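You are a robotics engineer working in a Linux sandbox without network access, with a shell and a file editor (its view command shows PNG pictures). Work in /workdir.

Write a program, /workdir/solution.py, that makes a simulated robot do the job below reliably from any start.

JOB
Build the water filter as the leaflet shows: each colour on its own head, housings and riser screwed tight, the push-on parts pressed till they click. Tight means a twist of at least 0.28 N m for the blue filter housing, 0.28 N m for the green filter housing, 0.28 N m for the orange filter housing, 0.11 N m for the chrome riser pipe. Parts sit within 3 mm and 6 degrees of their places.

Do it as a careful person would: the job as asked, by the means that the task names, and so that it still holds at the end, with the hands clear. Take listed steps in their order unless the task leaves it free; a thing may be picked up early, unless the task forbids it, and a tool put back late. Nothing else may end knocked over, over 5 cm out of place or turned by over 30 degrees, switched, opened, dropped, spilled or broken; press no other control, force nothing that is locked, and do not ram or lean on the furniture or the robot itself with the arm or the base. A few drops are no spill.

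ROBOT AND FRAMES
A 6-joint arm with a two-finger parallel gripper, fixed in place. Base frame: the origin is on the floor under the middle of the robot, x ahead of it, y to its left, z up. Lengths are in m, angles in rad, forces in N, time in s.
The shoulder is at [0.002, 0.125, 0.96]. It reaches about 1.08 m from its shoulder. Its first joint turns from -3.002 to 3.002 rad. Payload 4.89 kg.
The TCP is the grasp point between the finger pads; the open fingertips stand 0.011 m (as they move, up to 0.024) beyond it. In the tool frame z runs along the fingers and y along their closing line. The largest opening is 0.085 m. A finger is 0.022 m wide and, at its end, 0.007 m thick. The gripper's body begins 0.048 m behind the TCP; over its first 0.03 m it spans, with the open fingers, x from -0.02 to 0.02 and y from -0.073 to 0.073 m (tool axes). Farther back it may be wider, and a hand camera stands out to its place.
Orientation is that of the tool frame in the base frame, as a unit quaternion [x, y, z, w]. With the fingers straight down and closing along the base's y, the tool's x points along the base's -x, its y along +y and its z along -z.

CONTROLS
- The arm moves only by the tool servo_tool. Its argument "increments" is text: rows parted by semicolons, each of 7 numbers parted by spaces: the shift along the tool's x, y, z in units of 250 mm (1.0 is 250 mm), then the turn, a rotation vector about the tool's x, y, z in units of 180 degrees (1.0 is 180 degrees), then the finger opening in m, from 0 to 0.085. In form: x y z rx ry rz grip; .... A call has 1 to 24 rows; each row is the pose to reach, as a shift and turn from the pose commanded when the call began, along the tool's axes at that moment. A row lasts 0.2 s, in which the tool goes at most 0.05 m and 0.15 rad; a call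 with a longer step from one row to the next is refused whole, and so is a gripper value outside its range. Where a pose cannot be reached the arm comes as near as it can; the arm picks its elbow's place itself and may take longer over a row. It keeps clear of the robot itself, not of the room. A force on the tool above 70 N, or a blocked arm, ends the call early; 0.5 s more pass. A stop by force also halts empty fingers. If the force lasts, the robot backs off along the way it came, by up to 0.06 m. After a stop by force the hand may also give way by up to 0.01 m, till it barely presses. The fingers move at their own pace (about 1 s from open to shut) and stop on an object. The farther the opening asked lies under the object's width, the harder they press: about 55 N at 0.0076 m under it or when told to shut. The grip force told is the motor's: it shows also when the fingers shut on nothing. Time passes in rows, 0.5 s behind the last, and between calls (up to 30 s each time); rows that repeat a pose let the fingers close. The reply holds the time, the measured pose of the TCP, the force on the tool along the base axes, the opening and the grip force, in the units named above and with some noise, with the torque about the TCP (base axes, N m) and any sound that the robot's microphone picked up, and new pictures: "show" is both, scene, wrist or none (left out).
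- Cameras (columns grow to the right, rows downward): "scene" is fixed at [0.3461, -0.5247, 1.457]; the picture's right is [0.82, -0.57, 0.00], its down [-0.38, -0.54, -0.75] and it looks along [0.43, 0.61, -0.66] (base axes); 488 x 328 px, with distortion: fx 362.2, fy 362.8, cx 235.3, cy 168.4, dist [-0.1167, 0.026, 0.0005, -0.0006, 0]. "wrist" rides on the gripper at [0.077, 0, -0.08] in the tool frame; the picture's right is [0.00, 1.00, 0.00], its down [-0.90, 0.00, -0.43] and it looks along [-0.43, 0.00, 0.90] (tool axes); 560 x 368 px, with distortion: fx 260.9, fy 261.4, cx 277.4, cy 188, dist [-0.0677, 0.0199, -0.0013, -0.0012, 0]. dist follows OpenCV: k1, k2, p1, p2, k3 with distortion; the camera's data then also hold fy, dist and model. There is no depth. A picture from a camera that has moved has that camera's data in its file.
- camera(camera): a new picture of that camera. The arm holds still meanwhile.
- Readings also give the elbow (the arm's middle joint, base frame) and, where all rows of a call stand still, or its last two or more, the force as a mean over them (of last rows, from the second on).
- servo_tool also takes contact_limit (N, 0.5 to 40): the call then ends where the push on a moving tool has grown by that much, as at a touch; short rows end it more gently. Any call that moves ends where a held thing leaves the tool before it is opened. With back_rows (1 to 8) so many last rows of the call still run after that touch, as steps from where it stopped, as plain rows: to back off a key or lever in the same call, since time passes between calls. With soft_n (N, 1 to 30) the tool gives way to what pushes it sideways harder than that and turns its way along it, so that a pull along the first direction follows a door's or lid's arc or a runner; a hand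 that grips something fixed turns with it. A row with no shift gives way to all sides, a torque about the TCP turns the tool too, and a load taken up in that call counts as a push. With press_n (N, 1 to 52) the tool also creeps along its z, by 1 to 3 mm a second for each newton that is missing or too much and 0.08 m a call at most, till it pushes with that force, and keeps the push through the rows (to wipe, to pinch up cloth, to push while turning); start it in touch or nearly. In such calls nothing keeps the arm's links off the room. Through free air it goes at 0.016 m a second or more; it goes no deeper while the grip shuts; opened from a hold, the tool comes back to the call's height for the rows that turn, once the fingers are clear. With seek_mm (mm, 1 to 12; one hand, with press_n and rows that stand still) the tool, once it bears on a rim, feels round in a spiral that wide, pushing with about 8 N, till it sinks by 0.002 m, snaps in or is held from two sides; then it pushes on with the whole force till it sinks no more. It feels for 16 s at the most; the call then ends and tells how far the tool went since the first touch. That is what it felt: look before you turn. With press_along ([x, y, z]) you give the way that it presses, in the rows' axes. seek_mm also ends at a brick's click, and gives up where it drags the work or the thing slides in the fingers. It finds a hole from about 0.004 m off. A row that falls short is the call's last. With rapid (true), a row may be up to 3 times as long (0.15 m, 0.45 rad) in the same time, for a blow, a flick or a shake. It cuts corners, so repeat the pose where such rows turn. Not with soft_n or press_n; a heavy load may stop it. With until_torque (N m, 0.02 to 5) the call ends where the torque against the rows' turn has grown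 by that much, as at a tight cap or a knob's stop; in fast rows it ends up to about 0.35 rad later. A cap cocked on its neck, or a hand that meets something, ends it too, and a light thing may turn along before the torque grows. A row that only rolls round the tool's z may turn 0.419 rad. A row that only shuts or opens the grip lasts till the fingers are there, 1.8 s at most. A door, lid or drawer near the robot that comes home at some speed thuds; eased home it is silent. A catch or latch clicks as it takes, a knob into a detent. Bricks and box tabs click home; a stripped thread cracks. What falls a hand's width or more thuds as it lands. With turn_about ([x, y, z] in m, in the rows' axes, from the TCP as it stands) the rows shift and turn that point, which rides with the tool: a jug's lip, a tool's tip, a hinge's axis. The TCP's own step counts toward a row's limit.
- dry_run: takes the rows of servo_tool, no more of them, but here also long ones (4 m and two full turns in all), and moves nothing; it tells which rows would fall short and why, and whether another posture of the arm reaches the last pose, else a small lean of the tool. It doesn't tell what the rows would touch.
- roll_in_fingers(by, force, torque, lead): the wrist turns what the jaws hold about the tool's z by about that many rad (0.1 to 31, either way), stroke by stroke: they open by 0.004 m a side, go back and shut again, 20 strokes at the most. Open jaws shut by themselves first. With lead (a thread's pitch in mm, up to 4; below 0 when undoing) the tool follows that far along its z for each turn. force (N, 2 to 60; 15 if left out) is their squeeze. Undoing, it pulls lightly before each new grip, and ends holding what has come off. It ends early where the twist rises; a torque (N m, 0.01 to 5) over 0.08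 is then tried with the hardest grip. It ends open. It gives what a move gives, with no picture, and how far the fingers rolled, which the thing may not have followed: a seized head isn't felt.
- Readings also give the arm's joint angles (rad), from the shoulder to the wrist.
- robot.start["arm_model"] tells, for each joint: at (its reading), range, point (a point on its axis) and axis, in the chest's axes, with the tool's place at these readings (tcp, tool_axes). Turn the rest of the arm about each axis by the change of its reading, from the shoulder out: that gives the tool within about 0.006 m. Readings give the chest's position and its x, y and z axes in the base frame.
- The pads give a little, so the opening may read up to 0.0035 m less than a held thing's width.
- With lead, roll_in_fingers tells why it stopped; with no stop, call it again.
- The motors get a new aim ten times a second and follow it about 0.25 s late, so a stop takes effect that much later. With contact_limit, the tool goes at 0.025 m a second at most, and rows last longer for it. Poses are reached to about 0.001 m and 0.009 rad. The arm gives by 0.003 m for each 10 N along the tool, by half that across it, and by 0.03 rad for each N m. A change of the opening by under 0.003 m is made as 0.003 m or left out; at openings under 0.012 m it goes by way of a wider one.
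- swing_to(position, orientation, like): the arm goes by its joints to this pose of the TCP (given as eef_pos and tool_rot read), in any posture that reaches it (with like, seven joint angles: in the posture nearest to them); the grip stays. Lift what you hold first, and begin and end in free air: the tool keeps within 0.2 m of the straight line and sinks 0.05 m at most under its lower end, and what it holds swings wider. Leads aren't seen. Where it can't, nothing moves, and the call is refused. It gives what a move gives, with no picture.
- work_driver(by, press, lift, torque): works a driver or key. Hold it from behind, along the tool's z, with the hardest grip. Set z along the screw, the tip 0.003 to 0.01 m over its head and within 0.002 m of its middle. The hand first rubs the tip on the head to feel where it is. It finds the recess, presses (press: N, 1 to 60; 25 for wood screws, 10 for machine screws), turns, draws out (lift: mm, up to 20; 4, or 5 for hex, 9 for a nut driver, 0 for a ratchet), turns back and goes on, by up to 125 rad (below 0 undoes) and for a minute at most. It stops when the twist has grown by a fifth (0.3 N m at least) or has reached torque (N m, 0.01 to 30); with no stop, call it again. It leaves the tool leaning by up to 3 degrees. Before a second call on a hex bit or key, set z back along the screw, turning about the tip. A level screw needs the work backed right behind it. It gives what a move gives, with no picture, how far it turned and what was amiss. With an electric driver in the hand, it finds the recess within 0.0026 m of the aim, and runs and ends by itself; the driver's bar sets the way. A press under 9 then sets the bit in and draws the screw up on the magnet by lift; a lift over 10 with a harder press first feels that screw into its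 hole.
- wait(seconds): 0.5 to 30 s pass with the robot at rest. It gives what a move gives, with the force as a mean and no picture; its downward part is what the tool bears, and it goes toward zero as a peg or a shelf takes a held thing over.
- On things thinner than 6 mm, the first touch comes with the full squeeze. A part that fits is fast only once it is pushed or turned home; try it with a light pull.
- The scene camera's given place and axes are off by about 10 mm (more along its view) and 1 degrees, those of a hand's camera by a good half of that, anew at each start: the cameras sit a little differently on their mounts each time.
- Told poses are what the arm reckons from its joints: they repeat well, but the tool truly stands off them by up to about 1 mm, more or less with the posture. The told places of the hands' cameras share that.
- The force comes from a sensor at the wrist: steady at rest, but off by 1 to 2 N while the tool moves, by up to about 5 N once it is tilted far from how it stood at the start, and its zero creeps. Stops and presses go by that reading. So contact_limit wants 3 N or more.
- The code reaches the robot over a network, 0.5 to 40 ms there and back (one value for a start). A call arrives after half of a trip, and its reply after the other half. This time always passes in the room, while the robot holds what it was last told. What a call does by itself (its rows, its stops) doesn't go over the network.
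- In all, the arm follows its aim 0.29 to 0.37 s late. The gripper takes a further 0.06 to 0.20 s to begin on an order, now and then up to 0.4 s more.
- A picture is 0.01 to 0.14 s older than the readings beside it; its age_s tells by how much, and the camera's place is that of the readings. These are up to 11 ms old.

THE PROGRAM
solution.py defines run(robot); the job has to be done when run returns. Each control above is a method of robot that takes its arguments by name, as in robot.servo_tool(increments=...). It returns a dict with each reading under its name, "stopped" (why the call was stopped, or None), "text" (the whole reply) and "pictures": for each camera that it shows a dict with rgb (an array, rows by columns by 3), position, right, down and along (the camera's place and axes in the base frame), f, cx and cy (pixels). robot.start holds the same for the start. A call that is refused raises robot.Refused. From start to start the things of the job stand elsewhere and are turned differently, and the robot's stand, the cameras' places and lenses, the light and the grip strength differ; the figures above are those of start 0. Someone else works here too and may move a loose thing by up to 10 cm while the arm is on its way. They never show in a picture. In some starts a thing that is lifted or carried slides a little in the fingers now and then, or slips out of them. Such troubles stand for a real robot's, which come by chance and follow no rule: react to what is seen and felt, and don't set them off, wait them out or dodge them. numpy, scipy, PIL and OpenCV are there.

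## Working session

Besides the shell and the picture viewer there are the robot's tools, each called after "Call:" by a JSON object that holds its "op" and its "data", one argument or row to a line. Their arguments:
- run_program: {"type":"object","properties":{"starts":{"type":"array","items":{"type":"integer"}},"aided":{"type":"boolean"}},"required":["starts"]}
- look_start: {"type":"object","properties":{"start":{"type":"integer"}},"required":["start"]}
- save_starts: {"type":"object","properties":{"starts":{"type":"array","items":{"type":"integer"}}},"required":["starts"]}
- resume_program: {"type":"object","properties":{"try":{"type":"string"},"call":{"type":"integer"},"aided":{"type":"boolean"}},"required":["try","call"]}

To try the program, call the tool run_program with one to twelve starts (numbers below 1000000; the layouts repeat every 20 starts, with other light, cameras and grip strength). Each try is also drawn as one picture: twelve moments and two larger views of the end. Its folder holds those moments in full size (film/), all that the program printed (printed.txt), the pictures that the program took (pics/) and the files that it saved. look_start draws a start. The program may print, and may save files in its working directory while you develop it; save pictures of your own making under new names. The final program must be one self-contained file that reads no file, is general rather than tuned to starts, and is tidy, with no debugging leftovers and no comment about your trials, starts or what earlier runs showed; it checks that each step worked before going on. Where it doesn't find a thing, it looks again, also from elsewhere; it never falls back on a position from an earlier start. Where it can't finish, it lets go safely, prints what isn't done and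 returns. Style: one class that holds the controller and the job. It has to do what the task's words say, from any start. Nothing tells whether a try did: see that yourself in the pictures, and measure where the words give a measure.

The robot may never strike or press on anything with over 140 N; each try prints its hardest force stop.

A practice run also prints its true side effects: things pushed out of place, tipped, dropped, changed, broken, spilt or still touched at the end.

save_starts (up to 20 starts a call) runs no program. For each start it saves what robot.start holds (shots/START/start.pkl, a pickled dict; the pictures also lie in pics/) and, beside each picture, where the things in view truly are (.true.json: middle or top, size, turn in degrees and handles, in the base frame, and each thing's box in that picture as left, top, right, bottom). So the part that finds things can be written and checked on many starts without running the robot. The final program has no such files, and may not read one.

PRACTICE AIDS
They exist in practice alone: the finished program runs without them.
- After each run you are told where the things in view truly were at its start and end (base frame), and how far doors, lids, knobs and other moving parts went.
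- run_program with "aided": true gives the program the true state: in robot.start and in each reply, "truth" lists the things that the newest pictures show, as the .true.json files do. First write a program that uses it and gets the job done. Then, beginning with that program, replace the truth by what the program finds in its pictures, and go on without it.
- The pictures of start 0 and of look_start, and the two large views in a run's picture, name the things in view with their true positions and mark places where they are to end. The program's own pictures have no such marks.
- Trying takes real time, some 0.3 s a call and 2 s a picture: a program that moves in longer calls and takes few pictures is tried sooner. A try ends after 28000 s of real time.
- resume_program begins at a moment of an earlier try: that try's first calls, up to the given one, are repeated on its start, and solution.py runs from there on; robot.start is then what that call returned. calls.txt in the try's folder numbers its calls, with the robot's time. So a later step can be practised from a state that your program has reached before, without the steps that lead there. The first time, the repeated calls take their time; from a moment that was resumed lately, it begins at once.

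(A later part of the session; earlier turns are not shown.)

```bash
cd /workdir; ls; wc -l src/*; cat mk.sh; cat src/g_job.py
```

```text
dev
mk.sh
old
pics
runs
shots
solution.py
src
start0
v
  359 src/a_head.py
  250 src/b_parts.py
  255 src/c_arm.py
  188 src/d_look.py
  286 src/e_find.py
  105 src/f_plan.py
  366 src/g_job.py
 1809 total
#!/bin/bash
# ./mk.sh [state.pkl]  dev build;  ./mk.sh final
cd /workdir
if [ "$1" = final ]; then
  cat src/*.py | grep -v '# DEV$' | sed 's/^              self\.\(find_base\|survey\)()/            self.\1()/' > solution.py
else
  cat src/*.py dev/hook.py > solution.py; echo "RESUME = '$1'" >> solution.py
fi
python -c "import ast;ast.parse(open('/workdir/solution.py').read())" && wc -l solution.py

    # ------------------------------------------------------------------------------- handling
    def take(self, part, way, views):
        """Grips a part, after a last look to see that it is still there."""
        self.grip = way.opening
        self.travel(part.pose @ way.tool @ pose(-way.standoff * Z))
        view, blockers = self.snap(), self.blockers(part)
        shows = [self.likeness([v], part.name, part.colour, part.pose, blockers) for v in (view, *views)]
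        dev("  last look", np.round(shows, 2))  # DEV
        if shows[0] < 0.3 * np.median(shows[1:]) and in_sight(view, middle_of(part.name, part.pose)[None], blockers)[0]:
            raise RuntimeError("it is no longer where it was")
        part.missed.append(part.pose @ way.tool)
        self.reach(part.pose @ way.tool @ pose(-0.014 * Z))
        zero = self.still_force()
        self.reach(part.pose @ way.tool)
        self.taken_from, self.in_hand = part.pose, inv(self.tool) @ part.pose
        width = self.set_grip(0)
        dev("  grip", width, way.width, np.round(self.reply["force"] - zero, 1))  # DEV
        if not -3.5 * MM < width - way.width < 1.8 * MM:
            raise RuntimeError("the fingers did not close on it as they should")
        self.held, self.way = part, way
        return zero

    def lift(self, zero):
        """Lifts the held part clear; if more comes with it, it is set back."""
        start = self.tool
        if self.follow([shifted(start, 0.022 * Z)], contact_limit=12) or (self.reply["force"] - zero)[2] < -3.5:
            self.follow([start], contact_limit=12)
            raise RuntimeError("it is caught on something")
        dev("  lifted", np.round(self.reply["force"] - zero, 1))  # DEV

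    def release(self):
        part, self.held = self.held, None
        part.pose = self.tool @ self.in_hand
        if norm(part.pose - self.taken_from) > 0.05:
            part.missed = []
        self.set_grip(self.way.opening)
        self.follow([self.tool @ pose(-self.way.standoff * Z)], step=0.012)

    def lay_down(self, goal):
        self.travel(shifted(goal @ inv(self.in_hand), 0.025 * Z))
        self.check_grasp(self.snap())
        self.reach(shifted(goal @ inv(self.in_hand), 0.012 * Z))
        self.follow([shifted(self.tool, -0.016 * Z)], contact_limit=3.5)
        self.release()

    def let_go(self):
        """Frees the hand after a setback: what it holds goes back to where it came from."""
        try:
            if self.held is not None and norm(self.tool @ self.in_hand - self.taken_from) > 0.02:
                self.follow([shifted(self.tool, 0.022 * Z)], contact_limit=12)
                self.lay_down(self.taken_from)
        except RuntimeError as trouble:
            print(f"putting it back failed: {trouble}")
        if self.held is not None:
            self.release()
        elif self.tool[2, 3] < self.table + 0.2:
            self.set_grip(max(self.grip, self.reply["opening"] + 0.008))
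            self.follow([self.tool @ pose(-0.03 * Z)], contact_limit=10)

    def check_grasp(self, view):
        """Measures how the held part sits in the fingers; it may have slid down or tipped between the pads."""
        part, down = self.held, -view.tool[2, :3]
        pads = pose((fingertip(self.way.width) - 6 * MM) * Z, rot(np.arctan2(down[0], down[2]) * Y))
        spread = (0.2 * MM, MM, 0.55 * MM, 0.004, 0.008, 0.004, 0.05 if part.name in ARMED else 1e-4)
        if part.name == "ring":
            spread = (1.5 * MM, 1.5 * MM, 1.5 * MM, 0.2, 0.1, 0.02, 1e-4)
        blockers = self.blockers(*self.parts)

        def model(y):
            return view.tool @ pads @ nudge(y) @ inv(pads) @ self.in_hand @ pose(R=rot(y[6] * Z)), self.correction

        def attempt(slide, pitch):
            x, found = fit([view], model, [0, 0, slide, 0, pitch, 0, 0], spread, (8, 5, 3, 2, 1.5),
                           blockers, KINDS[part.name].edges)
            doubt = (1 + 40 * slide) * (1 + 6 * abs(pitch))
            return found * self.likeness([view], part.name, part.colour, model(x)[0]) / doubt, x

        score, x = max(itertools.starmap(attempt, itertools.product((0, 5 * MM, 10 * MM), (0, 0.12, -0.12))),
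                       key=lambda a: a[0])
        if score > 0.05:
            self.in_hand = inv(view.tool) @ model(x)[0]
        dev("   in hand %.2f" % score, np.round(x * 1000, 1), off(self, part, view.tool @ self.in_hand))  # DEV

    def hover(self, goal, height, aside=(0, 0, 0)):
        """Holds the part this high over its goal on the base, by what the camera sees of both."""
        def target():
            return shifted(goal @ inv(self.in_hand), height * Z + aside)

        self.reach(self.base @ target())
        view = self.snap()
        self.check_grasp(view)
        if not self.check_base([view]):
            self.check_grasp(self.approach(target()))
        self.reach(self.base @ target())

    def height_over_seat(self):
        return (inv(self.base @ self.held.seat) @ self.tool @ self.in_hand)[2, 3]

    def push(self, zero, limit):
        """Presses the held part down, giving way sideways, until it clicks or the push reaches the limit.

        Returns how high it then is above its seat.
        """
        self.clicked = False
        for _ in range(32):
            force = self.bear(zero, 1.8 * MM)
            height = self.height_over_seat()
            dev("      push %.1f" % (height / MM), np.round(force, 1), "CLICK" * self.clicked)  # DEV
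            on_top = height > KINDS[self.held.name].entry - 1.5 * MM
            if self.clicked or height < -4 * MM or force[2] > (min(limit, 22) if on_top else limit):
                break
        self.relax(zero)
        return height

    def set_on(self, part, goal):
        """Brings the held part onto its peg or thread, feeling round if it doesn't go on at once.

        A part with an arm is only set on, since its aim has to be checked while it can still be turned.
        """
        entry = KINDS[part.name].entry
        self.approach(shifted(goal @ inv(self.in_hand), (entry + 0.04) * Z))
        if part.name == "ring":
            return self.hang_ring(goal)
        if part.name == "housing":
            self.hover(goal, entry + 8 * MM)
            entry = 12 * MM
        for aside in (np.zeros(3), np.zeros(3), *2.5 * MM * circle(4)):
            self.hover(goal, entry + 6 * MM, aside)
            zero = self.still_force()
            self.follow([shifted(self.tool, -7 * MM * Z)], contact_limit=4)
            height = self.push(zero, 30 if part.name in SOCKETED else 7 if part.name in THREADS else 4.5)
            part.fast = self.clicked
            if part.fast or -4 * MM < height < entry - (5 if part.name in SOCKETED else 2.5) * MM:
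                return self.release()
            if height < -4 * MM:
                raise RuntimeError("it is not in the fingers as it should be")
            self.follow([shifted(self.base @ goal @ inv(self.in_hand), (entry + 6 * MM) * Z)], step=5 * MM)
        raise RuntimeError("it does not go onto its seat")

    def carry(self, part, views):
        """Takes a loose part to its seat, or first lays it down where it is easier to take."""
        way = self.plan_move(part)
        dev("  plan", way and (round(way.total, 1), np.round(way.family, 4), way.on_floor))  # DEV
        if way is None:
            raise RuntimeError("there is no way to grip it")
        part.fast = False
        self.lift(self.take(part, way, views))
        if way.on_floor:
            part.moves += 1
            self.lay_down(way.goal)
        else:
            self.set_on(part, pose(part.seat[:3, 3], (inv(self.base) @ way.goal)[:3, :3]))

    def aim(self, part, views):
        """Grips a part that is loose on its peg and turns its arm to the front."""
        way = self.plan(part, part.pose, righting(self.grasps(part, part.pose)))
        if way is None:
            raise RuntimeError("there is no way to grip it")
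        part.turns += 1
        self.relax(self.take(part, way, views))
        now = self.tool @ self.in_hand
        aimed = pose(now[:3, 3], rot(-azimuth((inv(self.base) @ now)[:3, 0]) * Z) @ now[:3, :3])
        self.follow([aimed @ inv(self.in_hand)], step=MM, turn=0.03, contact_limit=12)
        part.missed = []
        self.release()

    def press_home(self, part):
        """Presses a part that is on its peg till it clicks, with the fingertips; on the spout they straddle its pipe."""
        gap, turns = (0.014, (0, np.pi)) if part.name == "spout" else (0.0, np.linspace(-1.5, 1.5, 7))
        top = max(self.misplacement(part)[1], 0) + KINDS[part.name].length + 5 * MM
        ways = [grasp(abs(turn), pose((top + fingertip(gap)) * Z, hanging(np.pi / 2 + turn)), gap, 0,
                      0.045 if gap else 0.02, turn) for turn in turns]
        way = self.plan(part, self.base @ part.seat, ways)
        if way is None:
            raise RuntimeError("there is no way to press on it")
        self.grip = gap
        self.approach(part.seat @ way.tool @ pose(-way.standoff * Z))
        self.reach(self.base @ part.seat @ way.tool)
        zero, start, self.clicked = self.still_force(), self.tool, False
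        for _ in range(28):
            force = self.bear(zero, 1.8 * MM)
            dev("      push %.1f" % ((self.tool[2, 3] - start[2, 3]) / MM), np.round(force, 1), "CLICK" * self.clicked)  # DEV
            part.fast = self.clicked or force[2] > FIRM
            if part.fast or start[2, 3] - self.tool[2, 3] > top - KINDS[part.name].length + 5 * MM:
                break
        self.follow([start, shifted(start, way.standoff * Z)], step=0.012)
        part.pose = self.base @ part.seat

    def screw(self, part, views):
        """Grips a part that rests on its thread from straight above and screws it tight."""
        squeeze, twist, lead, bite = THREADS[part.name]
        shape = KINDS[part.name]
        width = shape.holds[0].width
        part.pose = shifted(self.base @ part.seat, (part.pose[2, 3] - (self.base @ part.seat)[2, 3]) * Z)
        ways = [grasp(abs(turn), pose((shape.length - bite + fingertip(width)) * Z, hanging(np.pi / 2 + turn)),
                      width, 10 * MM, bite + 0.025, turn) for turn in np.linspace(-1.5, 1.5, 7)]
        way = self.plan(part, part.pose, ways)
        if way is None:
            raise RuntimeError("there is no way to grip it")
        zero = self.take(part, way, views)
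        self.push(zero, 4)
        self.held = None
        for _ in range(5):
            self.reply = self.robot.roll_in_fingers(by=12.0, force=squeeze, torque=twist, lead=lead)
            dev("  roll", self.reply.get("fingers rolled"), self.reply["stopped"], self.reply.get("heard"))  # DEV
            part.fast = "rose to the torque" in self.reply["text"]
            if part.fast:
                break
        part.pose = self.base @ part.seat
        self.set_grip(max(way.opening, self.reply["opening"]))
        self.follow([shifted(self.tool, way.standoff * Z)], step=0.012)

    # ------------------------------------------------------------------------------ the rings
    def unseat_ring(self, ring):
        """Tips a ring off its post, so that one side of its cord stands free over the post's top."""
        ahead = self.trays.get("fittings", self.base)[:3, 1]
        centre = np.r_[middle_of("ring", ring.pose)[:2], self.table + POST_TOP - 3 * MM]
        tool = pose(centre + (fingertip(0.054) - 7 * MM) * Z, hanging(azimuth(ahead)))
        self.grip = 0.063
        self.travel(shifted(tool, 0.035 * Z))
        if self.likeness([self.snap()], "ring", "black", ring.pose) < 0.25:
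            raise RuntimeError("it is no longer where it was")
        self.reach(shifted(tool, 0.015 * Z))
        self.reach(tool)
        self.set_grip(0.050)
        for back, up, pitch in ((0, 3.3 * MM, 0.157), (11 * MM, 3 * MM, 0.244)):
            goal = pose(centre - back * ahead + up * Z, rot(pitch * np.cross(ahead, Z))) @ shifted(tool, -centre)
            for _ in range(3):
                if not self.follow([goal], step=2 * MM, turn=0.04):
                    break
        self.set_grip(0.064)
        self.follow([shifted(self.tool, 0.04 * Z)])
        ring.pose = pose(centre - 11 * MM * ahead, rot(0.43 * np.cross(ahead, Z))) @ pose(-CORD * Z)

    def hang_ring(self, goal):
        """Lets the pinched ring drop over its head from as low as the inner finger allows."""
        ring, entry = self.held, KINDS["ring"].entry
        self.hover(goal, entry + 0.012)
        tips = apply(inv(self.base @ ring.seat) @ self.tool, hand_balls(0.012)[:, :3])
        lowest = tips[norm(tips[:, :2], axis=1) < 23 * MM, 2].min()
        self.reach(shifted(self.tool, (HEAD_TOP * MM + 0.9 * MM - lowest) * Z))
        self.held = None
        self.set_grip(0.012)
        self.follow([shifted(self.tool, 0.03 * Z)], step=0.012)
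        ring.pose = shifted(self.base @ ring.seat, 9 * MM * Z)

    def slide_ring(self, ring):
        """Takes a ring that hangs askew on its head by its flanks, levels it and slides it down."""
        hung, seat = inv(self.base) @ ring.pose, ring.seat[:3, 3]
        centre, normal, tip = middle_of("ring", hung), hung[:3, 2], fingertip(0.054)
        level = hanging(np.pi / 2 + (wrap(2 * azimuth(normal) - np.pi) / 2 if tilt(hung) > 0.03 else 0))

        def holding(point, share):
            R = rot(share * swing(Z, normal)) @ level
            return pose(point - (tip - 2.8 * MM) * R[:, 2], R)

        self.grip = 0.064
        self.approach(holding(centre, 1) @ pose(-0.03 * Z))
        zero = self.still_force()
        self.reach(self.base @ holding(centre, 1))
        self.set_grip(0.046)
        # Only near the top of the head's flank can the ring be tipped level without wedging.
        free = np.r_[seat[:2], max(centre[2], 11 * MM)]
        self.follow([self.base @ holding(free, share) for share in (1, -0.25, 0)], step=2 * MM, turn=0.04)
        for _ in range(20):
            force = self.bear(zero, 1.8 * MM)
            dev("      slide %.1f" % ((self.tool[2, 3] - tip - self.base[2, 3]) / MM), np.round(force, 1))  # DEV
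            if force[2] > (8 if self.tool[2, 3] - tip - self.base[2, 3] < 1.8 * MM else 30):
                break
        self.relax(zero)
        self.set_grip(0.064)
        self.follow([shifted(self.tool, 0.035 * Z)], step=0.012)
        ring.pose, ring.fast = self.base @ ring.seat, False

    def tamp_ring(self, ring):
        """Presses a ring that is nearly down flat with the fingertips, at its high side and then crosswise."""
        turn = wrap(2 * azimuth((inv(self.base) @ ring.pose)[:3, 2])) / 2
        self.grip = 0.0475
        for yaw in np.pi / 2 + np.array([turn, turn - np.copysign(np.pi / 2, turn)]):
            flat = ring.seat @ pose(fingertip(self.grip) * Z, hanging(yaw))
            self.approach(shifted(flat, 0.035 * Z))
            ring.pose = self.base @ ring.seat
            self.reach(self.base @ shifted(flat, 0.017 * Z))
            zero = self.still_force()
            self.follow([self.base @ shifted(flat, 0.01 * Z)], contact_limit=4)
            for _ in range(10):
                force = self.bear(zero, 1.8 * MM)
                dev("      slide tamp %.1f" % ((self.tool[2, 3] - (self.base @ flat)[2, 3]) / MM), np.round(force, 1))  # DEV
                if force[2] > 9:
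                    break
            self.follow([shifted(self.tool, 0.028 * Z)], step=0.012)
        ring.fast = True

    def on_post(self, ring):
        if "fittings" not in self.trays:
            return tilt(ring.pose) < 0.2 and 0.012 < ring.pose[2, 3] - self.table < 0.025
        centre = apply(inv(self.trays["fittings"]), middle_of("ring", ring.pose))
        top = centre[2] + RING_RADIUS * np.sin(tilt(ring.pose))
        return norm(POSTS[:, :2] - centre[:2], axis=1).min() < 0.012 and top < POST_TOP + 3.5 * MM

    # -------------------------------------------------------------------------------- the job
    def misplacement(self, part):
        """How far a part is beside and above its seat, how it is tilted, and how its arm is turned."""
        T = inv(self.base @ part.seat) @ part.pose
        return (norm(T[:2, 3]), T[2, 3], np.arccos(np.clip(T[2, 2], -1, 1)),
                abs(azimuth(T[:3, 0])) if part.name in ARMED else 0.0)

    def is_home(self, part):
        beside, above, askew, turned = self.misplacement(part)
        dev("  offset", np.round([beside / MM, above / MM, np.degrees(askew), np.degrees(turned)], 1), part.fast)  # DEV
        return part.fast and max(beside, above) < 2.7 * MM and askew < np.radians(5.3) and turned < np.radians(6)

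    def advance(self, part, views):
        """Does whatever the part's present state calls for."""
        beside, above, askew, turned = self.misplacement(part)
        if part.name == "ring":
            if beside < 6 * MM and above < 0.015:
                return self.tamp_ring(part) if above < 5 * MM and askew < 0.14 else self.slide_ring(part)
            if self.on_post(part):
                return self.unseat_ring(part)
        elif beside < 4 * MM and above < min(KINDS[part.name].entry, 0.012) and askew < 0.15:
            if part.name in THREADS:
                return self.screw(part, views)
            return self.aim(part, views) if turned > min(0.04 + 0.01 * part.turns, 0.08) else self.press_home(part)
        return self.carry(part, views)

    def install(self, part):
        """Looks and acts in turn until the part is seen to be home."""
        for _ in range(12):
            try:
                views = self.inspect(part)
                if self.is_home(part):
                    part.done, part.pose = True, self.base @ part.seat
                    return
                self.advance(part, views)
            except (RuntimeError, self.robot.Refused) as trouble:
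                print(f"{part.colour} {part.name}: {trouble}; trying again")
                dev("TROUBLE", trouble, self.reply["text"][-300:])  # DEV
                self.let_go()
        raise RuntimeError(f"the {part.colour} {part.name} could not be fitted")

    def withdraw(self):
        self.let_go()
        self.grip = 0.085
        self.travel(pose(self.base[:3, 3] - 0.2 * self.base[:3, 1] + 0.3 * Z, hanging(azimuth(self.base[:3, 1]))))

    def build(self):
        try:
            if self.base is None:  # DEV
              self.find_base()
              self.survey()
            for part in self.parts:
                if part.done: continue  # DEV
                mark(self, part)  # DEV
                self.install(part)
        except (RuntimeError, LookupError) as trouble:
            print(f"stopping: {trouble}")
        if self.base is not None:
            self.withdraw()
        undone = [f"{p.colour} {p.name}" for p in self.parts if not p.done]
        print("not done: " + ", ".join(undone) if undone else "the filter is built")


def run(robot):
    FilterBuilder(robot).build()
```

```bash
cd /workdir; cat src/a_head.py src/b_parts.py src/c_arm.py
```

```text
"""Builds the water filter of the leaflet, guided by the wrist camera and the force sensor.

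Poses are 4 x 4 matrices in the robot's frame. A part's own frame has its origin in the middle of
its lower end and z along its axis; the arm of the elbow and of the spout points along its -y.
The filter base's frame lies on its top face, with x to its right and y to its back.
"""
import functools
import itertools
from types import SimpleNamespace

import cv2
import numpy as np
from scipy import ndimage
from scipy.optimize import least_squares
from scipy.spatial.transform import Rotation

MM = 0.001
X, Y, Z = np.eye(3)
norm = np.linalg.norm
inv = np.linalg.inv


# ------------------------------------------------------------------------------------- geometry
def rot(vector):
    return cv2.Rodrigues(np.array(vector, float))[0]


def rotvec(R):
    return Rotation.from_matrix(R).as_rotvec()


def pose(p=(0, 0, 0), R=np.eye(3)):
    T = np.eye(4)
    T[:3, :3], T[:3, 3] = R, p
    return T


def nudge(x):
    """The pose made of a shift and a rotation vector."""
    return pose(x[:3], rot(x[3:6]))


def shifted(T, d):
    return pose(T[:3, 3] + d, T[:3, :3])


def apply(T, points):
    return np.asarray(points) @ T[:3, :3].T + T[:3, 3]


def unit(v):
    return v / (norm(v, axis=-1, keepdims=True) + 1e-12)


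def heading(angle):
    return np.array([np.cos(angle), np.sin(angle), 0.0])


def azimuth(v):
    return np.arctan2(v[1], v[0])


def wrap(angle, about=0.0):
    return (angle - about + np.pi) % (2 * np.pi) - np.pi + about


def swing(a, b):
    """The least rotation vector that takes direction a to direction b."""
    axis = np.cross(a, b)
    return unit(axis) * np.arctan2(norm(axis), a @ b)


def hanging(yaw, lean=(0, 0, 0)):
    """The tool with its fingers down, turned about the vertical and then leant."""
    return rot(lean) @ rot(yaw * Z) @ np.diag([-1.0, 1.0, -1.0])


def yaw_and_lean(R):
    lean = swing(-Z, R[:, 2])
    return azimuth(-(rot(-lean) @ R)[:, 0]), lean


def tilt(T):
    """The angle between a frame's z and the vertical, whichever way it points."""
    return np.arccos(min(1.0, abs(T[2, 2])))


def circle(count):
    angles = np.arange(count) * 2 * np.pi / count
    return np.c_[np.cos(angles), np.sin(angles), np.zeros(count)]


# A solid is a cone between two points: (a, b, radius at a, radius at b, whether its rims show).
def lathe(sections, at=(0, 0, 0), axis=Z):
    """Solids round an axis from (from, to, radius, end radius), in mm."""
    return np.array([np.r_[MM * np.r_[at + axis * z0, at + axis * z1, r0, r1], 1]
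                     for z0, z1, r0, r1 in sections])


def tube(points, radius):
    return np.array([np.r_[MM * np.r_[a, b, radius, radius], 0] for a, b in zip(points, points[1:])])


def placed(T, solids):
    return np.c_[apply(T, solids[:, :3]), apply(T, solids[:, 3:6]), solids[:, 6:]]


def across(axis):
    first = unit(np.cross(axis, [0.31, 0.52, 0.79]))
    return first, np.cross(axis, first)


def on_surface(solids, along, angle):
    """Surface points, one on each solid, and the direction round the axis there."""
    span = solids[:, 3:6] - solids[:, :3]
    first, second = across(unit(span))
    radial = first * np.cos(angle)[:, None] + second * np.sin(angle)[:, None]
    radius = solids[:, 6] + (solids[:, 7] - solids[:, 6]) * along
    points = solids[:, :3] + span * along[:, None] + radial * radius[:, None]
    return points, np.cross(unit(span), radial)


def hidden(solids, points, eye, skin=0.3 * MM):
    """Which points lie behind or inside the solids, seen from the eye."""
    span = solids[:, 3:6] - solids[:, :3]
    length, axis = norm(span, axis=1)[:, None], unit(span)[:, None]
    start, ray = points[None] - solids[:, None, :3], (eye - points)[None]
    height, climb = (start * axis).sum(-1), (ray * axis).sum(-1) + 1e-12
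    t0, t1 = (skin - height) / climb, (length - skin - height) / climb
    enter, leave = np.maximum(np.minimum(t0, t1), 0), np.minimum(np.maximum(t0, t1), 1)
    start, ray = start - height[..., None] * axis, ray - climb[..., None] * axis
    t = np.clip(-(start * ray).sum(-1) / ((ray ** 2).sum(-1) + 1e-12), enter, leave)
    radius = solids[:, 6:7] + (solids[:, 7:8] - solids[:, 6:7]) * (height + t * climb) / length
    inside = norm(start + t[..., None] * ray, axis=-1) < radius - skin
    return ((leave > enter) & (length > 2 * skin) & inside).any(0)


def outline(solids, eye, spacing):
    """Points and tangents of the rims and flanks that the eye sees."""
    rows = []
    for i, solid in enumerate(solids):
        span, to_eye = solid[3:6] - solid[:3], eye - solid[:3]
        length, axis = norm(span), unit(span)
        for end in ((0, 1) if length > 0.5 * MM else (1,)) if solid[8] else ():
            count = max(10, int(2 * np.pi * solid[6 + end] / spacing))
            rows += [(i, end, 2 * np.pi * k / count, 0) for k in range(count)]
        side = np.array(across(axis)) @ to_eye
        graze = (solid[6] - (solid[6] - solid[7]) / length * (to_eye @ axis)) / (norm(side) + 1e-9)
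        count = round(length * norm(side) / norm(to_eye) / spacing)
        if abs(graze) < 1:
            rows += [(i, (k + 0.5) / count, azimuth(side) + sign * np.arccos(graze), 1)
                     for sign in (-1, 1) for k in range(count)]
    index, along, angle, flank = np.array(rows).T
    chosen = solids[index.astype(int)]
    points, tangents = on_surface(chosen, along, angle)
    tangents = np.where(flank[:, None], unit(on_surface(chosen, along + 0.01, angle)[0] - points), tangents)
    seen = ~hidden(solids, points, eye)
    return points[seen], tangents[seen]


def solid_distance(solids, points):
    """Each point's distance from the nearest solid, below zero inside."""
    span = solids[:, 3:6] - solids[:, :3]
    axis, half = unit(span), norm(span, axis=1) / 2
    offset = points[:, None] - (solids[:, :3] + span / 2)
    height = np.einsum("psk,sk->ps", offset, axis)
    out = np.sqrt(np.maximum((offset ** 2).sum(-1) - height ** 2, 0)) - solids[:, 6:8].max(1)
    beyond = abs(height) - half
    return (np.hypot(np.maximum(out, 0), np.maximum(beyond, 0)) + np.minimum(np.maximum(out, beyond), 0)).min(1)


def box(T, low, high):
    """A box between two corners in the frame T: its middle, its three axes and its half sizes."""
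    return np.vstack([apply(T, np.add(low, high) / 2), T[:3, :3].T, np.subtract(high, low) / 2])


def box_distance(boxes, points):
    """Each point's distance from the nearest box, below zero inside."""
    axes = boxes[:, 1:4]
    local = (points @ axes.reshape(-1, 3).T).reshape(len(points), -1, 3) - np.einsum("bik,bk->bi", axes, boxes[:, 0])
    out = abs(local) - boxes[:, 4]
    return (norm(np.maximum(out, 0), axis=2) + np.minimum(out.max(2), 0)).min(1)


def fingertip(opening):
    """How far the fingertips stand beyond the TCP; the linkage swings them out as they close."""
    return np.sqrt(0.0567 ** 2 - (0.037 - (0.085 - opening) / 2) ** 2) - 0.032


def finger_points(opening, side):
    """Points on one finger's skin, in the tool's frame."""
    back = np.array([0, 3, 6.5, 10, 14, 19, 25, 31, 37]) * MM
    thick = np.interp(back, [0, 0.010, 0.036], [0.007, 0.012, 0.015])
    return np.array([(x, side * (opening / 2 + share * t), fingertip(opening) - b)
                     for b, t in zip(back, thick) for share in (0, 0.5, 1)
                     for x in np.linspace(-0.011, 0.011, 7 if b < 0.012 else 3)])


def linkage_balls(opening):
    """Balls (x, y, z, radius) that cover the links behind the fingers."""
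    half, tip = opening / 2, fingertip(opening)
    inner, outer = np.array([half + 0.0075, tip - 0.0445]), np.array([half + 0.0255, tip - 0.051])
    links = ((inner, outer, 0.008), (inner, (0.0132, -0.0775), 0.013), (outer, (0.06, -0.08), 0.006))
    return np.array([(x, side * y, z, 0.007) for a, b, width in links for y, z in np.linspace(a, b, 5)
                     for x in (-width, 0, width) for side in (-1, 1)])


# The palm, the wrist, and the camera with its bracket.
HAND_BALLS = np.array([(0, 0, -0.102, 0.042), (0, 0, -0.14, 0.048), (0, 0, -0.19, 0.052), (0, 0, -0.245, 0.068),
                       (0.05, 0, -0.11, 0.025), (0.083, -0.012, -0.092, 0.028), (0.083, 0.012, -0.092, 0.028)])
TO_CAMERA = unit(np.array([0.077, 0, -0.09]))


def as_balls(points):
    return np.c_[points, np.zeros(len(points))]


def moved(T, balls):
    return np.c_[apply(T, balls[:, :3]), balls[:, 3]]


@functools.lru_cache(maxsize=None)
def hand_balls(opening):
    fingers = as_balls(np.vstack([finger_points(opening, side) for side in (-1, 1)]))
    return np.vstack([fingers, linkage_balls(opening), HAND_BALLS])


# ------------------------------------------------------------------------------------- pictures
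def project(view, points, camera=None):
    camera = view.camera if camera is None else camera
    local = (points - camera[:3, 3]) @ camera[:3, :3]
    depth = np.maximum(local[..., 2], MM)
    x, y = np.clip(local[..., 0] / depth, -1.6, 1.6), np.clip(local[..., 1] / depth, -1.6, 1.6)
    k1, k2, p1, p2, k3 = view.dist
    r2 = x * x + y * y
    k = 1 + r2 * (k1 + r2 * (k2 + r2 * k3))
    return np.stack([x * k + 2 * p1 * x * y + p2 * (r2 + 2 * x * x),
                     y * k + p1 * (r2 + 2 * y * y) + 2 * p2 * x * y], -1) * view.focal + view.centre


def on_plane(view, pixels, z):
    """Where the rays through these pixels meet the level plane at height z."""
    K = np.array([[view.focal[0], 0, view.centre[0]], [0, view.focal[1], view.centre[1]], [0, 0, 1]])
    flat = cv2.undistortPoints(np.array(pixels, float).reshape(-1, 1, 2), K, view.dist)[:, 0]
    rays = np.c_[flat, np.ones(len(flat))] @ view.camera[:3, :3].T
    return view.camera[:3, 3] + rays * ((z - view.camera[2, 3]) / rays[:, 2:])


def sample(image, pixels):
    if image.ndim == 3:
        return np.stack([sample(image[..., c], pixels) for c in range(image.shape[2])], -1)
    return ndimage.map_coordinates(image, [pixels[..., 1], pixels[..., 0]], order=1, mode="nearest")


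def in_sight(view, points, blockers=()):
    """Which points are in the picture and behind neither the fingers nor the blocking solids."""
    seen = sample(view.clear, project(view, points)) > 0.99
    return seen & ~hidden(blockers, points, view.camera[:3, 3]) if len(blockers) else seen


def image_normals(view, points, tangents):
    pixels = project(view, points)
    along = unit(project(view, points + 0.1 * MM * tangents) - pixels)
    return pixels, along, np.c_[-along[:, 1], along[:, 0]]


def find_edges(view, points, tangents, reach):
    """The best edge within reach (pixels) across each outline point: place, normal and weight."""
    pixels, along, normal = image_normals(view, points, tangents)
    steps = np.arange(-reach - 1, reach + 1.01, 0.5)
    line = pixels[:, None] + normal[:, None] * steps[:, None]
    profile = np.mean([sample(view.image, line + k * along[:, None]) for k in (-0.8, 0, 0.8)], axis=0)
    slope = norm(profile[:, 2:] - profile[:, :-2], axis=-1)
    before, here, after, steps = slope[:, :-2], slope[:, 1:-1], slope[:, 2:], steps[2:-2]
    score = ((here >= before) & (here >= after)) * np.sqrt(here) * np.exp(-(steps / reach) ** 2)
    best = np.arange(len(points)), score.argmax(1)
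    a, b, c = before[best], here[best], after[best]
    offset = steps[best[1]] + 0.5 * np.clip(0.5 * (a - c) / (a - 2 * b + c - 1e-9), -0.5, 0.5)
    return pixels + normal * offset[:, None], normal, np.clip((b - 3) / 20, 0, 1) * (score[best] > 0)


def find_cord(view, points, tangents, reach):
    """Like find_edges, for the middle of a sealing ring's dark cord."""
    pixels, _, normal = image_normals(view, points, tangents)
    half = view.focal[0] * CORD / ((points - view.camera[:3, 3]) @ view.camera[:3, 2])
    steps = np.arange(-reach, reach + 0.01, 0.25)
    light = np.log(view.image.max(2) + 15)

    def at(offset):
        return sample(light, pixels[:, None] + normal[:, None] * (steps + offset[:, None])[..., None])

    falls, rises = np.maximum(at(-half - 1) - at(1 - half), 0), np.maximum(at(half + 1) - at(half - 1), 0)
    score = np.sqrt(falls * rises) * np.exp(-0.5 * (steps / reach) ** 2)
    return pixels + normal * steps[score.argmax(1), None], normal, np.clip(score.max(1) / 0.3 - 0.2, 0, 1)


def fit(views, model, x, spread, reaches, blockers=(), solids=None):
    """Fits a model to the edges in the views.

    model(x) gives the thing's pose and the camera's correction; spread is how far each unknown may
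    be off. Without solids the thing is a sealing ring. Returns x and the share of outline found.
    """
    x = np.array(x, float)
    first, stiffness = x.copy(), 1 / np.array(spread, float) ** 2
    for reach in reaches:
        T, correction = model(x)
        found = []
        for view in views:
            view.camera = view.told @ correction
            if solids is None:
                points, tangents = RING_RADIUS * circle(72) + CORD * Z, np.cross(Z, circle(72))
            else:
                points, tangents = outline(solids, apply(inv(T), view.camera[:3, 3]), 1.5 * MM)
            seen = in_sight(view, apply(T, points), blockers)
            if seen.any():
                finder = find_cord if solids is None else find_edges
                found.append((view, points[seen],
                              *finder(view, apply(T, points[seen]), tangents[seen] @ T[:3, :3].T, reach)))
        if not found:
            return first, 0.0

        def misses(y):
            T, correction = model(y)
            return np.concatenate([((project(v, apply(T, p), v.told @ correction) - edge) * n).sum(1)
                                   for v, p, edge, n, _ in found])

        weight, miss = np.concatenate([f[-1] for f in found]), misses(x)
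        J = np.array([(misses(x + 1e-5 * d) - miss) / 1e-5 for d in np.eye(len(x))]).T
        step = np.zeros(len(x))
        for _ in range(7):
            w = weight / (1 + ((miss + J @ step) / (0.3 * reach)) ** 2)
            step = -np.linalg.solve((J.T * w) @ J + np.diag(stiffness), (J.T * w) @ miss + stiffness * (x - first))
        x = x + step
    return x, float(np.sum(weight * (abs(miss + J @ step) < 0.8)) / max(len(weight), 20))


# Hue, its tolerance (degrees) and the least saturation.
HUES = {"blue": (218, 28, 0.33), "green": (130, 35, 0.2), "orange": (26, 14, 0.38), "red": (358, 14, 0.33)}


def hue_match(image, colour):
    """How well each pixel has the colour's hue, from 0 to 1, and its saturation."""
    hue, saturation, value = cv2.split(cv2.cvtColor(np.float32(image / 255), cv2.COLOR_RGB2HSV))
    middle, width, _ = HUES[colour]
    off = abs((hue - middle + 180) % 360 - 180)
    return np.clip(3 - 2.5 * off / width, 0, 1) * (value > 0.06), saturation


def round_spots(view, colour):
    """Middles and radii (pixels) of the compact patches of a colour, at several strengths."""
    match, saturation = hue_match(view.image, colour)
    spots = []
    for level in (0.15, 0.25, 0.4, 0.55):
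        mask = (match > 0.5) & (saturation > level) & (view.clear > 0)
< truncated lines 355-585 >
...own), side * Z, down]
        cost = 1 + 3 * abs(lean) + 0.04 * (5 - bite / MM) ** 2 + 0.4 * (1 + T[0, :3] @ R[:, 0])
        for margin, dearer in ((12 * MM, 0), (7 * MM, 2.5)):
            yield grasp(cost + dearer, pose(length / 2 * Z + (bite - fingertip(length)) * R[:, 2], R), length, margin,
                        0.035, (length, side, lean, bite, margin))


def wall_grasps(T, floor):
    """Ways to pinch a ring by its cord, at its highest point if it leans."""
    up = T[2, :3]
    for turn, side, lean in itertools.product(azimuth(up) + np.arange(12) * np.pi / 6, (-1, 1), (0, 0.17)):
        point = apply(T, (RING_RADIUS - 1.25 * MM) * heading(turn) + CORD * Z)
        outward = unit(T[:3, :3] @ heading(turn) * [1, 1, 0])
        R = hanging(azimuth(side * outward) - np.pi / 2, lean * np.cross(outward, Z))
        depth = min(3.5 * MM, point[2] - floor - 0.3 * MM)
        drop = RING_RADIUS * (norm(up[:2]) - heading(turn) @ up)
        if drop < 1.2 * MM and (tilt(T) > 0.25 or not lean):
            cost = 3 * abs(tilt(T) / 2 - lean) + 0.4 * (1 + R[0, 0])
            yield grasp(cost, inv(T) @ pose(point + (depth - fingertip(0.005)) * R[:, 2], R),
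                        5.5 * MM, 9.5 * MM, 0.03, (turn, side, lean))


def righting(ways):
    """Those grasps that come from above once the part is upright."""
    return [way for way in ways if way.tool[2, 2] < -0.25]

ARM_GIVE = np.array([0.15, 0.15, 0.3]) * MM  # for each newton along the tool's axes


class FilterBuilder:
    """The arm's controller and the job."""

    def __init__(self, robot):
        self.robot = robot
        self.reply = robot.start
        self.grip = 0.085
        model = robot.start["arm_model"]
        self.joints = [i for i, (low, high) in enumerate(model["range"]) if high > low]
        chest = np.array(robot.start["chest position"])
        self.limits = np.array(model["range"])[self.joints]
        self.rest_angles = np.array(model["at"])[self.joints]
        self.rest_points = np.array(model["point"])[self.joints] + chest
        self.rest_axes = unit(np.array(model["axis"])[self.joints])
        self.rest_tool = pose(np.array(model["tcp"]) + chest, self.tool[:3, :3])
        self.correction = np.eye(4)  # from the camera's told pose to its true one
        self.white = np.ones(3, np.float32)
        self.base, self.table = None, 0.0
        self.trays = {}
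        self.parts = [SimpleNamespace(name=name, colour=colour, seat=pose(np.array(seat) * MM), pose=None,
                                      fast=False, done=False, moves=0, turns=0, missed=[])
                      for name, colour, seat in STEPS]
        self.held, self.in_hand = None, np.eye(4)  # the part in the fingers, and its pose in the tool's frame
        self.way, self.taken_from = None, np.eye(4)  # its grasp, and where it was
        self.clicked = False
        self.mount = inv(self.tool) @ self.make_view(robot.start).told

    # ------------------------------------------------------------------------------ kinematics
    @property
    def tool(self):
        return pose(self.reply["eef_pos"], Rotation.from_quat(self.reply["tool_rot"]).as_matrix())

    @property
    def angles(self):
        return np.array(self.reply["joint angles"])[self.joints]

    def forward(self, angles):
        """The tool's pose, and a point on each joint's axis with that axis."""
        T, points, axes = np.eye(4), [], []
        for axis, point, change in zip(self.rest_axes, self.rest_points, angles - self.rest_angles):
            points.append(apply(T, point))
            axes.append(T[:3, :3] @ axis)
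            R = rot(axis * change)
            T = T @ pose(point - R @ point, R)
        return T @ self.rest_tool, np.array(points), np.array(axes)

    def solve(self, T):
        """Joint angles for a pose in the arm's present posture, or None if it is out of easy reach."""
        angles = self.rest_angles.copy()
        turn = azimuth(T[:3, 3]) - azimuth(self.rest_tool[:3, 3])
        angles[0] += turn
        angles[5] += turn - wrap(yaw_and_lean(T[:3, :3])[0] - yaw_and_lean(self.rest_tool[:3, :3])[0])
        for _ in range(25):
            now, points, axes = self.forward(angles)
            error = np.r_[T[:3, 3] - now[:3, 3], 0.3 * rotvec(T[:3, :3] @ now[:3, :3].T)]
            if norm(error) < 0.3 * MM:
                angles[5] = wrap(angles[5])
                inside = (angles > self.limits[:, 0] + 0.2).all() and (angles < self.limits[:, 1] - 0.2).all()
                return angles if inside and angles[2] > 0.33 else None
            J = np.vstack([np.cross(axes, now[:3, 3] - points).T, 0.3 * axes.T])
            step = np.linalg.solve(J.T @ J + 1e-4 * np.eye(6), J.T @ error)
            angles += step * min(1, 0.4 / abs(step).max())
        return None

    def within_reach(self, T):
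        """The pose, leant outward and turned as little as the arm needs; None if that doesn't help."""
        outward = np.cross(unit(T[:3, 3] * [1, 1, 0]), Z)
        for lean, turn in itertools.product(np.arange(0, 0.9, 0.1), (0, 0.35, -0.35)):
            leant = pose(T[:3, 3], rot(outward * lean) @ T[:3, :3] @ rot(turn * Z))
            if self.solve(leant) is not None:
                return leant
        return None

    def arc(self, start, goal):
        """Poses along a straight line, turning the way round that keeps the last joint in its range."""
        (yaw0, lean0), (yaw1, lean1) = yaw_and_lean(start[:3, :3]), yaw_and_lean(goal[:3, :3])
        q0, q1 = (self.angles if q is None else q for q in (self.solve(start), self.solve(goal)))
        turn = wrap(yaw1 - yaw0, (q1[0] - q1[5]) - (q0[0] - q0[5]))
        shift = goal[:3, 3] - start[:3, 3]
        count = int(max(norm(shift) / 0.045, (abs(turn) + norm(lean1 - lean0)) / 0.135)) + 1
        return [pose(start[:3, 3] + s * shift, hanging(yaw0 + s * turn, lean0 + s * (lean1 - lean0)))
                for s in np.arange(1, count + 1) / count]

    # --------------------------------------------------------------------------- keeping clear
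    def surroundings(self, ignored=None, wary=False):
        """What the hand has to keep clear of: floors and walls as boxes, and solids.

        The leaflet leans somewhere behind the base and the trays, and the window is to their left.
        Wary, the space in which a tall part could stand counts as filled while one is unaccounted for.
        """
        if self.base is None:
            return None
        floors = [box(self.base, (-2, -2, -1), (2, 2, -BASE_HEIGHT)),
                  box(self.base, (*-BASE_HALF, -BASE_HEIGHT), (*BASE_HALF, 0))]
        if wary and any(p.pose is None for p in self.parts if p.name in TALL):
            floors.append(box(self.base, (-2, -2, -1), (2, 2, 0.135 - BASE_HEIGHT)))
        solids = [placed(self.base, BASE_PEGS)]
        solids += [self.bulk(p) for p in self.parts if p.pose is not None and p is not ignored]
        walls, backs, left = [], [0.09] * 3, -0.55
        for name, T in self.trays.items():
            w, d = TRAY_HALVES[name]
            floors.append(box(T, (-w, -d, 0), (w, d, TRAY_FLOOR)))
            for low, high in (((-w, -d), (0.003 - w, d)), ((w - 0.003, -d), (w, d)),
                              ((-w, -d), (w, 0.003 - d)), ((-w, d - 0.003), (w, d))):
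                walls.append(box(T, (*low, 0), (*high, TRAY_RIM)))
            if name == "fittings":
                solids.append(placed(T, np.vstack([POSTS, TRAY_PEGS])))
            corners = apply(inv(self.base) @ T, list(itertools.product((-w, w), (-d, d), (0,))))
            side = 2 if corners[:, 0].mean() > 0 else 0
            backs[side] = max(backs[side], corners[:, 1].max() + 0.02)
            left = min(left, corners[:, 0].min() - 0.08)
        loose = [apply(inv(self.base), p.pose[:3, 3]) for p in self.parts if p.pose is not None and not p.done]
        for back, (low, high) in zip(backs, ((-2, -0.14), (-0.14, 0.14), (0.14, 2))):
            back = max([back] + [y + 0.03 for x, y, _ in loose if low - 0.03 < x < high + 0.03])
            leaning = self.base @ pose([0, back, -BASE_HEIGHT], rot(-0.54 * X))
            walls.append(box(leaning, (low, 0, 0), (high, 0.3, 0.32)))
        walls.append(box(self.base, (-2, -2, -1), (left, 2, 1)))
        return SimpleNamespace(floors=np.array(floors), walls=np.array(walls), solids=np.vstack(solids))

    @staticmethod
    def gaps(world, balls):
        """The least distance of the balls from the floors, and from everything else."""
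        points, radii = balls[:, :3], balls[:, 3]
        ends = world.solids[:, :6].reshape(-1, 2, 3)
        near = ((ends.max(1) > (points - radii[:, None]).min(0) - 0.06)
                & (ends.min(1) < (points + radii[:, None]).max(0) + 0.06)).all(1)
        others = box_distance(world.walls, points)
        if near.any():
            others = np.minimum(others, solid_distance(world.solids[near], points))
        return (box_distance(world.floors, points) - radii).min(), (others - radii).min()

    def arm_balls(self, T):
        """Balls that cover the forearm and the wrist at this pose of the tool; None out of reach."""
        angles = self.solve(T)
        if angles is None:
            return None
        elbow, first, second = self.forward(angles)[1][2:5]
        last = apply(T, HAND_BALLS[3, :3])
        return np.c_[np.vstack([np.linspace(elbow, first, 5), np.linspace(first, second, 3)[1:], (second + last) / 2]),
                     [0.06, 0.05, 0.05, 0.05, 0.065, 0.045, 0.065, 0.045]]

    def clearance(self, world, T):
        """The room left round the arm, the hand and what it holds, with the tool at T."""
        arm = self.arm_balls(T)
        if arm is None or world is None:
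            return -1.0 if arm is None else 1.0
        hand = hand_balls(round(max(self.grip, self.reply["opening"]), 3))
        if self.held is not None:
            skin = skin_points(KINDS[self.held.name].bulk, 8 * MM)
            hand = np.vstack([hand, as_balls(apply(self.in_hand, skin))])
        return min(*self.gaps(world, moved(T, hand)), *self.gaps(world, arm))

    def floor_under(self, point):
        world = self.surroundings()
        tops = world.floors[:, 0, 2] + world.floors[:, 4, 2]
        return max(top for floor, top in zip(world.floors, tops)
                   if box_distance(floor[None], np.array([[*point[:2], top]]))[0] < MM)

    # ---------------------------------------------------------------------------------- motion
    def servo(self, rows, **options):
        """Runs rows of (shift, rotation vector) in the tool's axes; returns why it stopped early."""
        text = "; ".join(" ".join(f"{v:.6f}" for v in (*row[:3] / 0.25, *row[3:] / np.pi, self.grip)) for row in rows)
        self.reply = self.robot.servo_tool(increments=text, **options)
        self.clicked |= any(sound in self.reply["text"] for sound in ("snap", "click"))
        if self.held is not None and ("left the tool" in self.reply["text"] or self.reply["opening"] < 2 * MM):
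            self.held.pose, self.held = None, None
            raise RuntimeError("it slipped out of the fingers")
        return self.reply["stopped"]

    def follow(self, poses, step=0.046, turn=0.14, **options):
        """Goes through the poses; returns why it stopped early."""
        path, last = [], self.tool
        for goal in poses:
            shift, spin = goal[:3, 3] - last[:3, 3], rotvec(last[:3, :3].T @ goal[:3, :3])
            count = int(max(norm(shift) / step, norm(spin) / turn)) + 1
            path += [pose(last[:3, 3] + s * shift, last[:3, :3] @ rot(s * spin))
                     for s in np.arange(1, count + 1) / count]
            last = goal
        path.append(last)
        while path:
            rows = [self.step_to(T) for T in path[:24]]
            lead = int(max(norm(rows[0][:3]) / 0.049, norm(rows[0][3:]) / 0.148))
            if lead:
                path.insert(0, self.tool @ nudge(rows[0] / (lead + 1)))
                continue
            if self.servo(rows, **options):
                return self.reply["text"]
            path = path[24:]
        return None

    def step_to(self, goal):
        step = inv(self.tool) @ goal
        return np.r_[step[:3, 3], rotvec(step[:3, :3])]

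    def reach(self, goal):
        """A short move that ends right on the pose; it gives way to a touch."""
        self.follow([goal], contact_limit=7)
        for _ in range(3):
            error = self.step_to(goal)
            if norm(error[:3]) > 4 * MM:
                raise RuntimeError("the hand met something on its way")
            if norm(error[:3]) < 0.4 * MM and norm(error[3:]) < 0.005:
                break
            self.servo([0.6 * error] * 2)

    def travel(self, goal):
        """Goes up, across and down to the goal, no higher than it must to keep clear."""
        world, start = self.surroundings(self.held, wary=True), self.tool
        needs = [min(self.clearance(world, T) - MM, 5 * MM) for T in (start, goal)]
        best, route = -0.016, None
        for top in min(start[2, 3], goal[2, 3]) + np.arange(0, 0.4, 0.03):
            up, over = (self.within_reach(shifted(T, max(top - T[2, 3], 0) * Z)) for T in (start, goal))
            if up is None or over is None:
                break
            legs = [self.arc(start, up), [up] + self.arc(up, over), [over] + self.arc(over, goal)]
            spare = np.inf
            for need, T in ((n, T) for n, leg in zip((0.02, *needs), (legs[1], legs[0], legs[2])) for T in leg):
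                spare = min(spare, (self.clearance(world, T) - need) * (1 if need > 0.01 else 4))
                if spare < best:
                    break
            if spare > best:
                best, route = spare, [T for leg in legs for T in leg]
            if spare >= 0:
                break
        if best < 0: dev("travel spare", best)  # DEV
        if route is None:
            raise RuntimeError("there is no free way for the arm")
        if self.follow(route):
            dev(self.reply["text"])  # DEV
            raise RuntimeError("the arm was stopped on its way")

        self.grip = float(np.clip(opening, 0, 0.085))
        self.servo([np.zeros(6)] * 3)
        return self.reply["opening"]

    def still_force(self):
        self.servo([np.zeros(6)] * 3)
        return np.array(self.reply.get("mean force", self.reply["force"]))

    def bear(self, zero, sink=0.0, relieve=(1, 1, 0)):
        """One step down that gives way to the force along the chosen axes; returns the force after it."""
        R = self.tool[:3, :3]
        give = ARM_GIVE * (R.T @ ((self.reply["force"] - zero) * relieve))
        self.servo([np.r_[0.8 * give - sink * R[2], np.zeros(3)]] * 2)
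        return self.reply["force"] - zero

    def relax(self, zero):
        for _ in range(4):
            if norm(self.reply["force"] - zero) > 2.5:
                self.bear(zero, relieve=(1, 1, 1))
```

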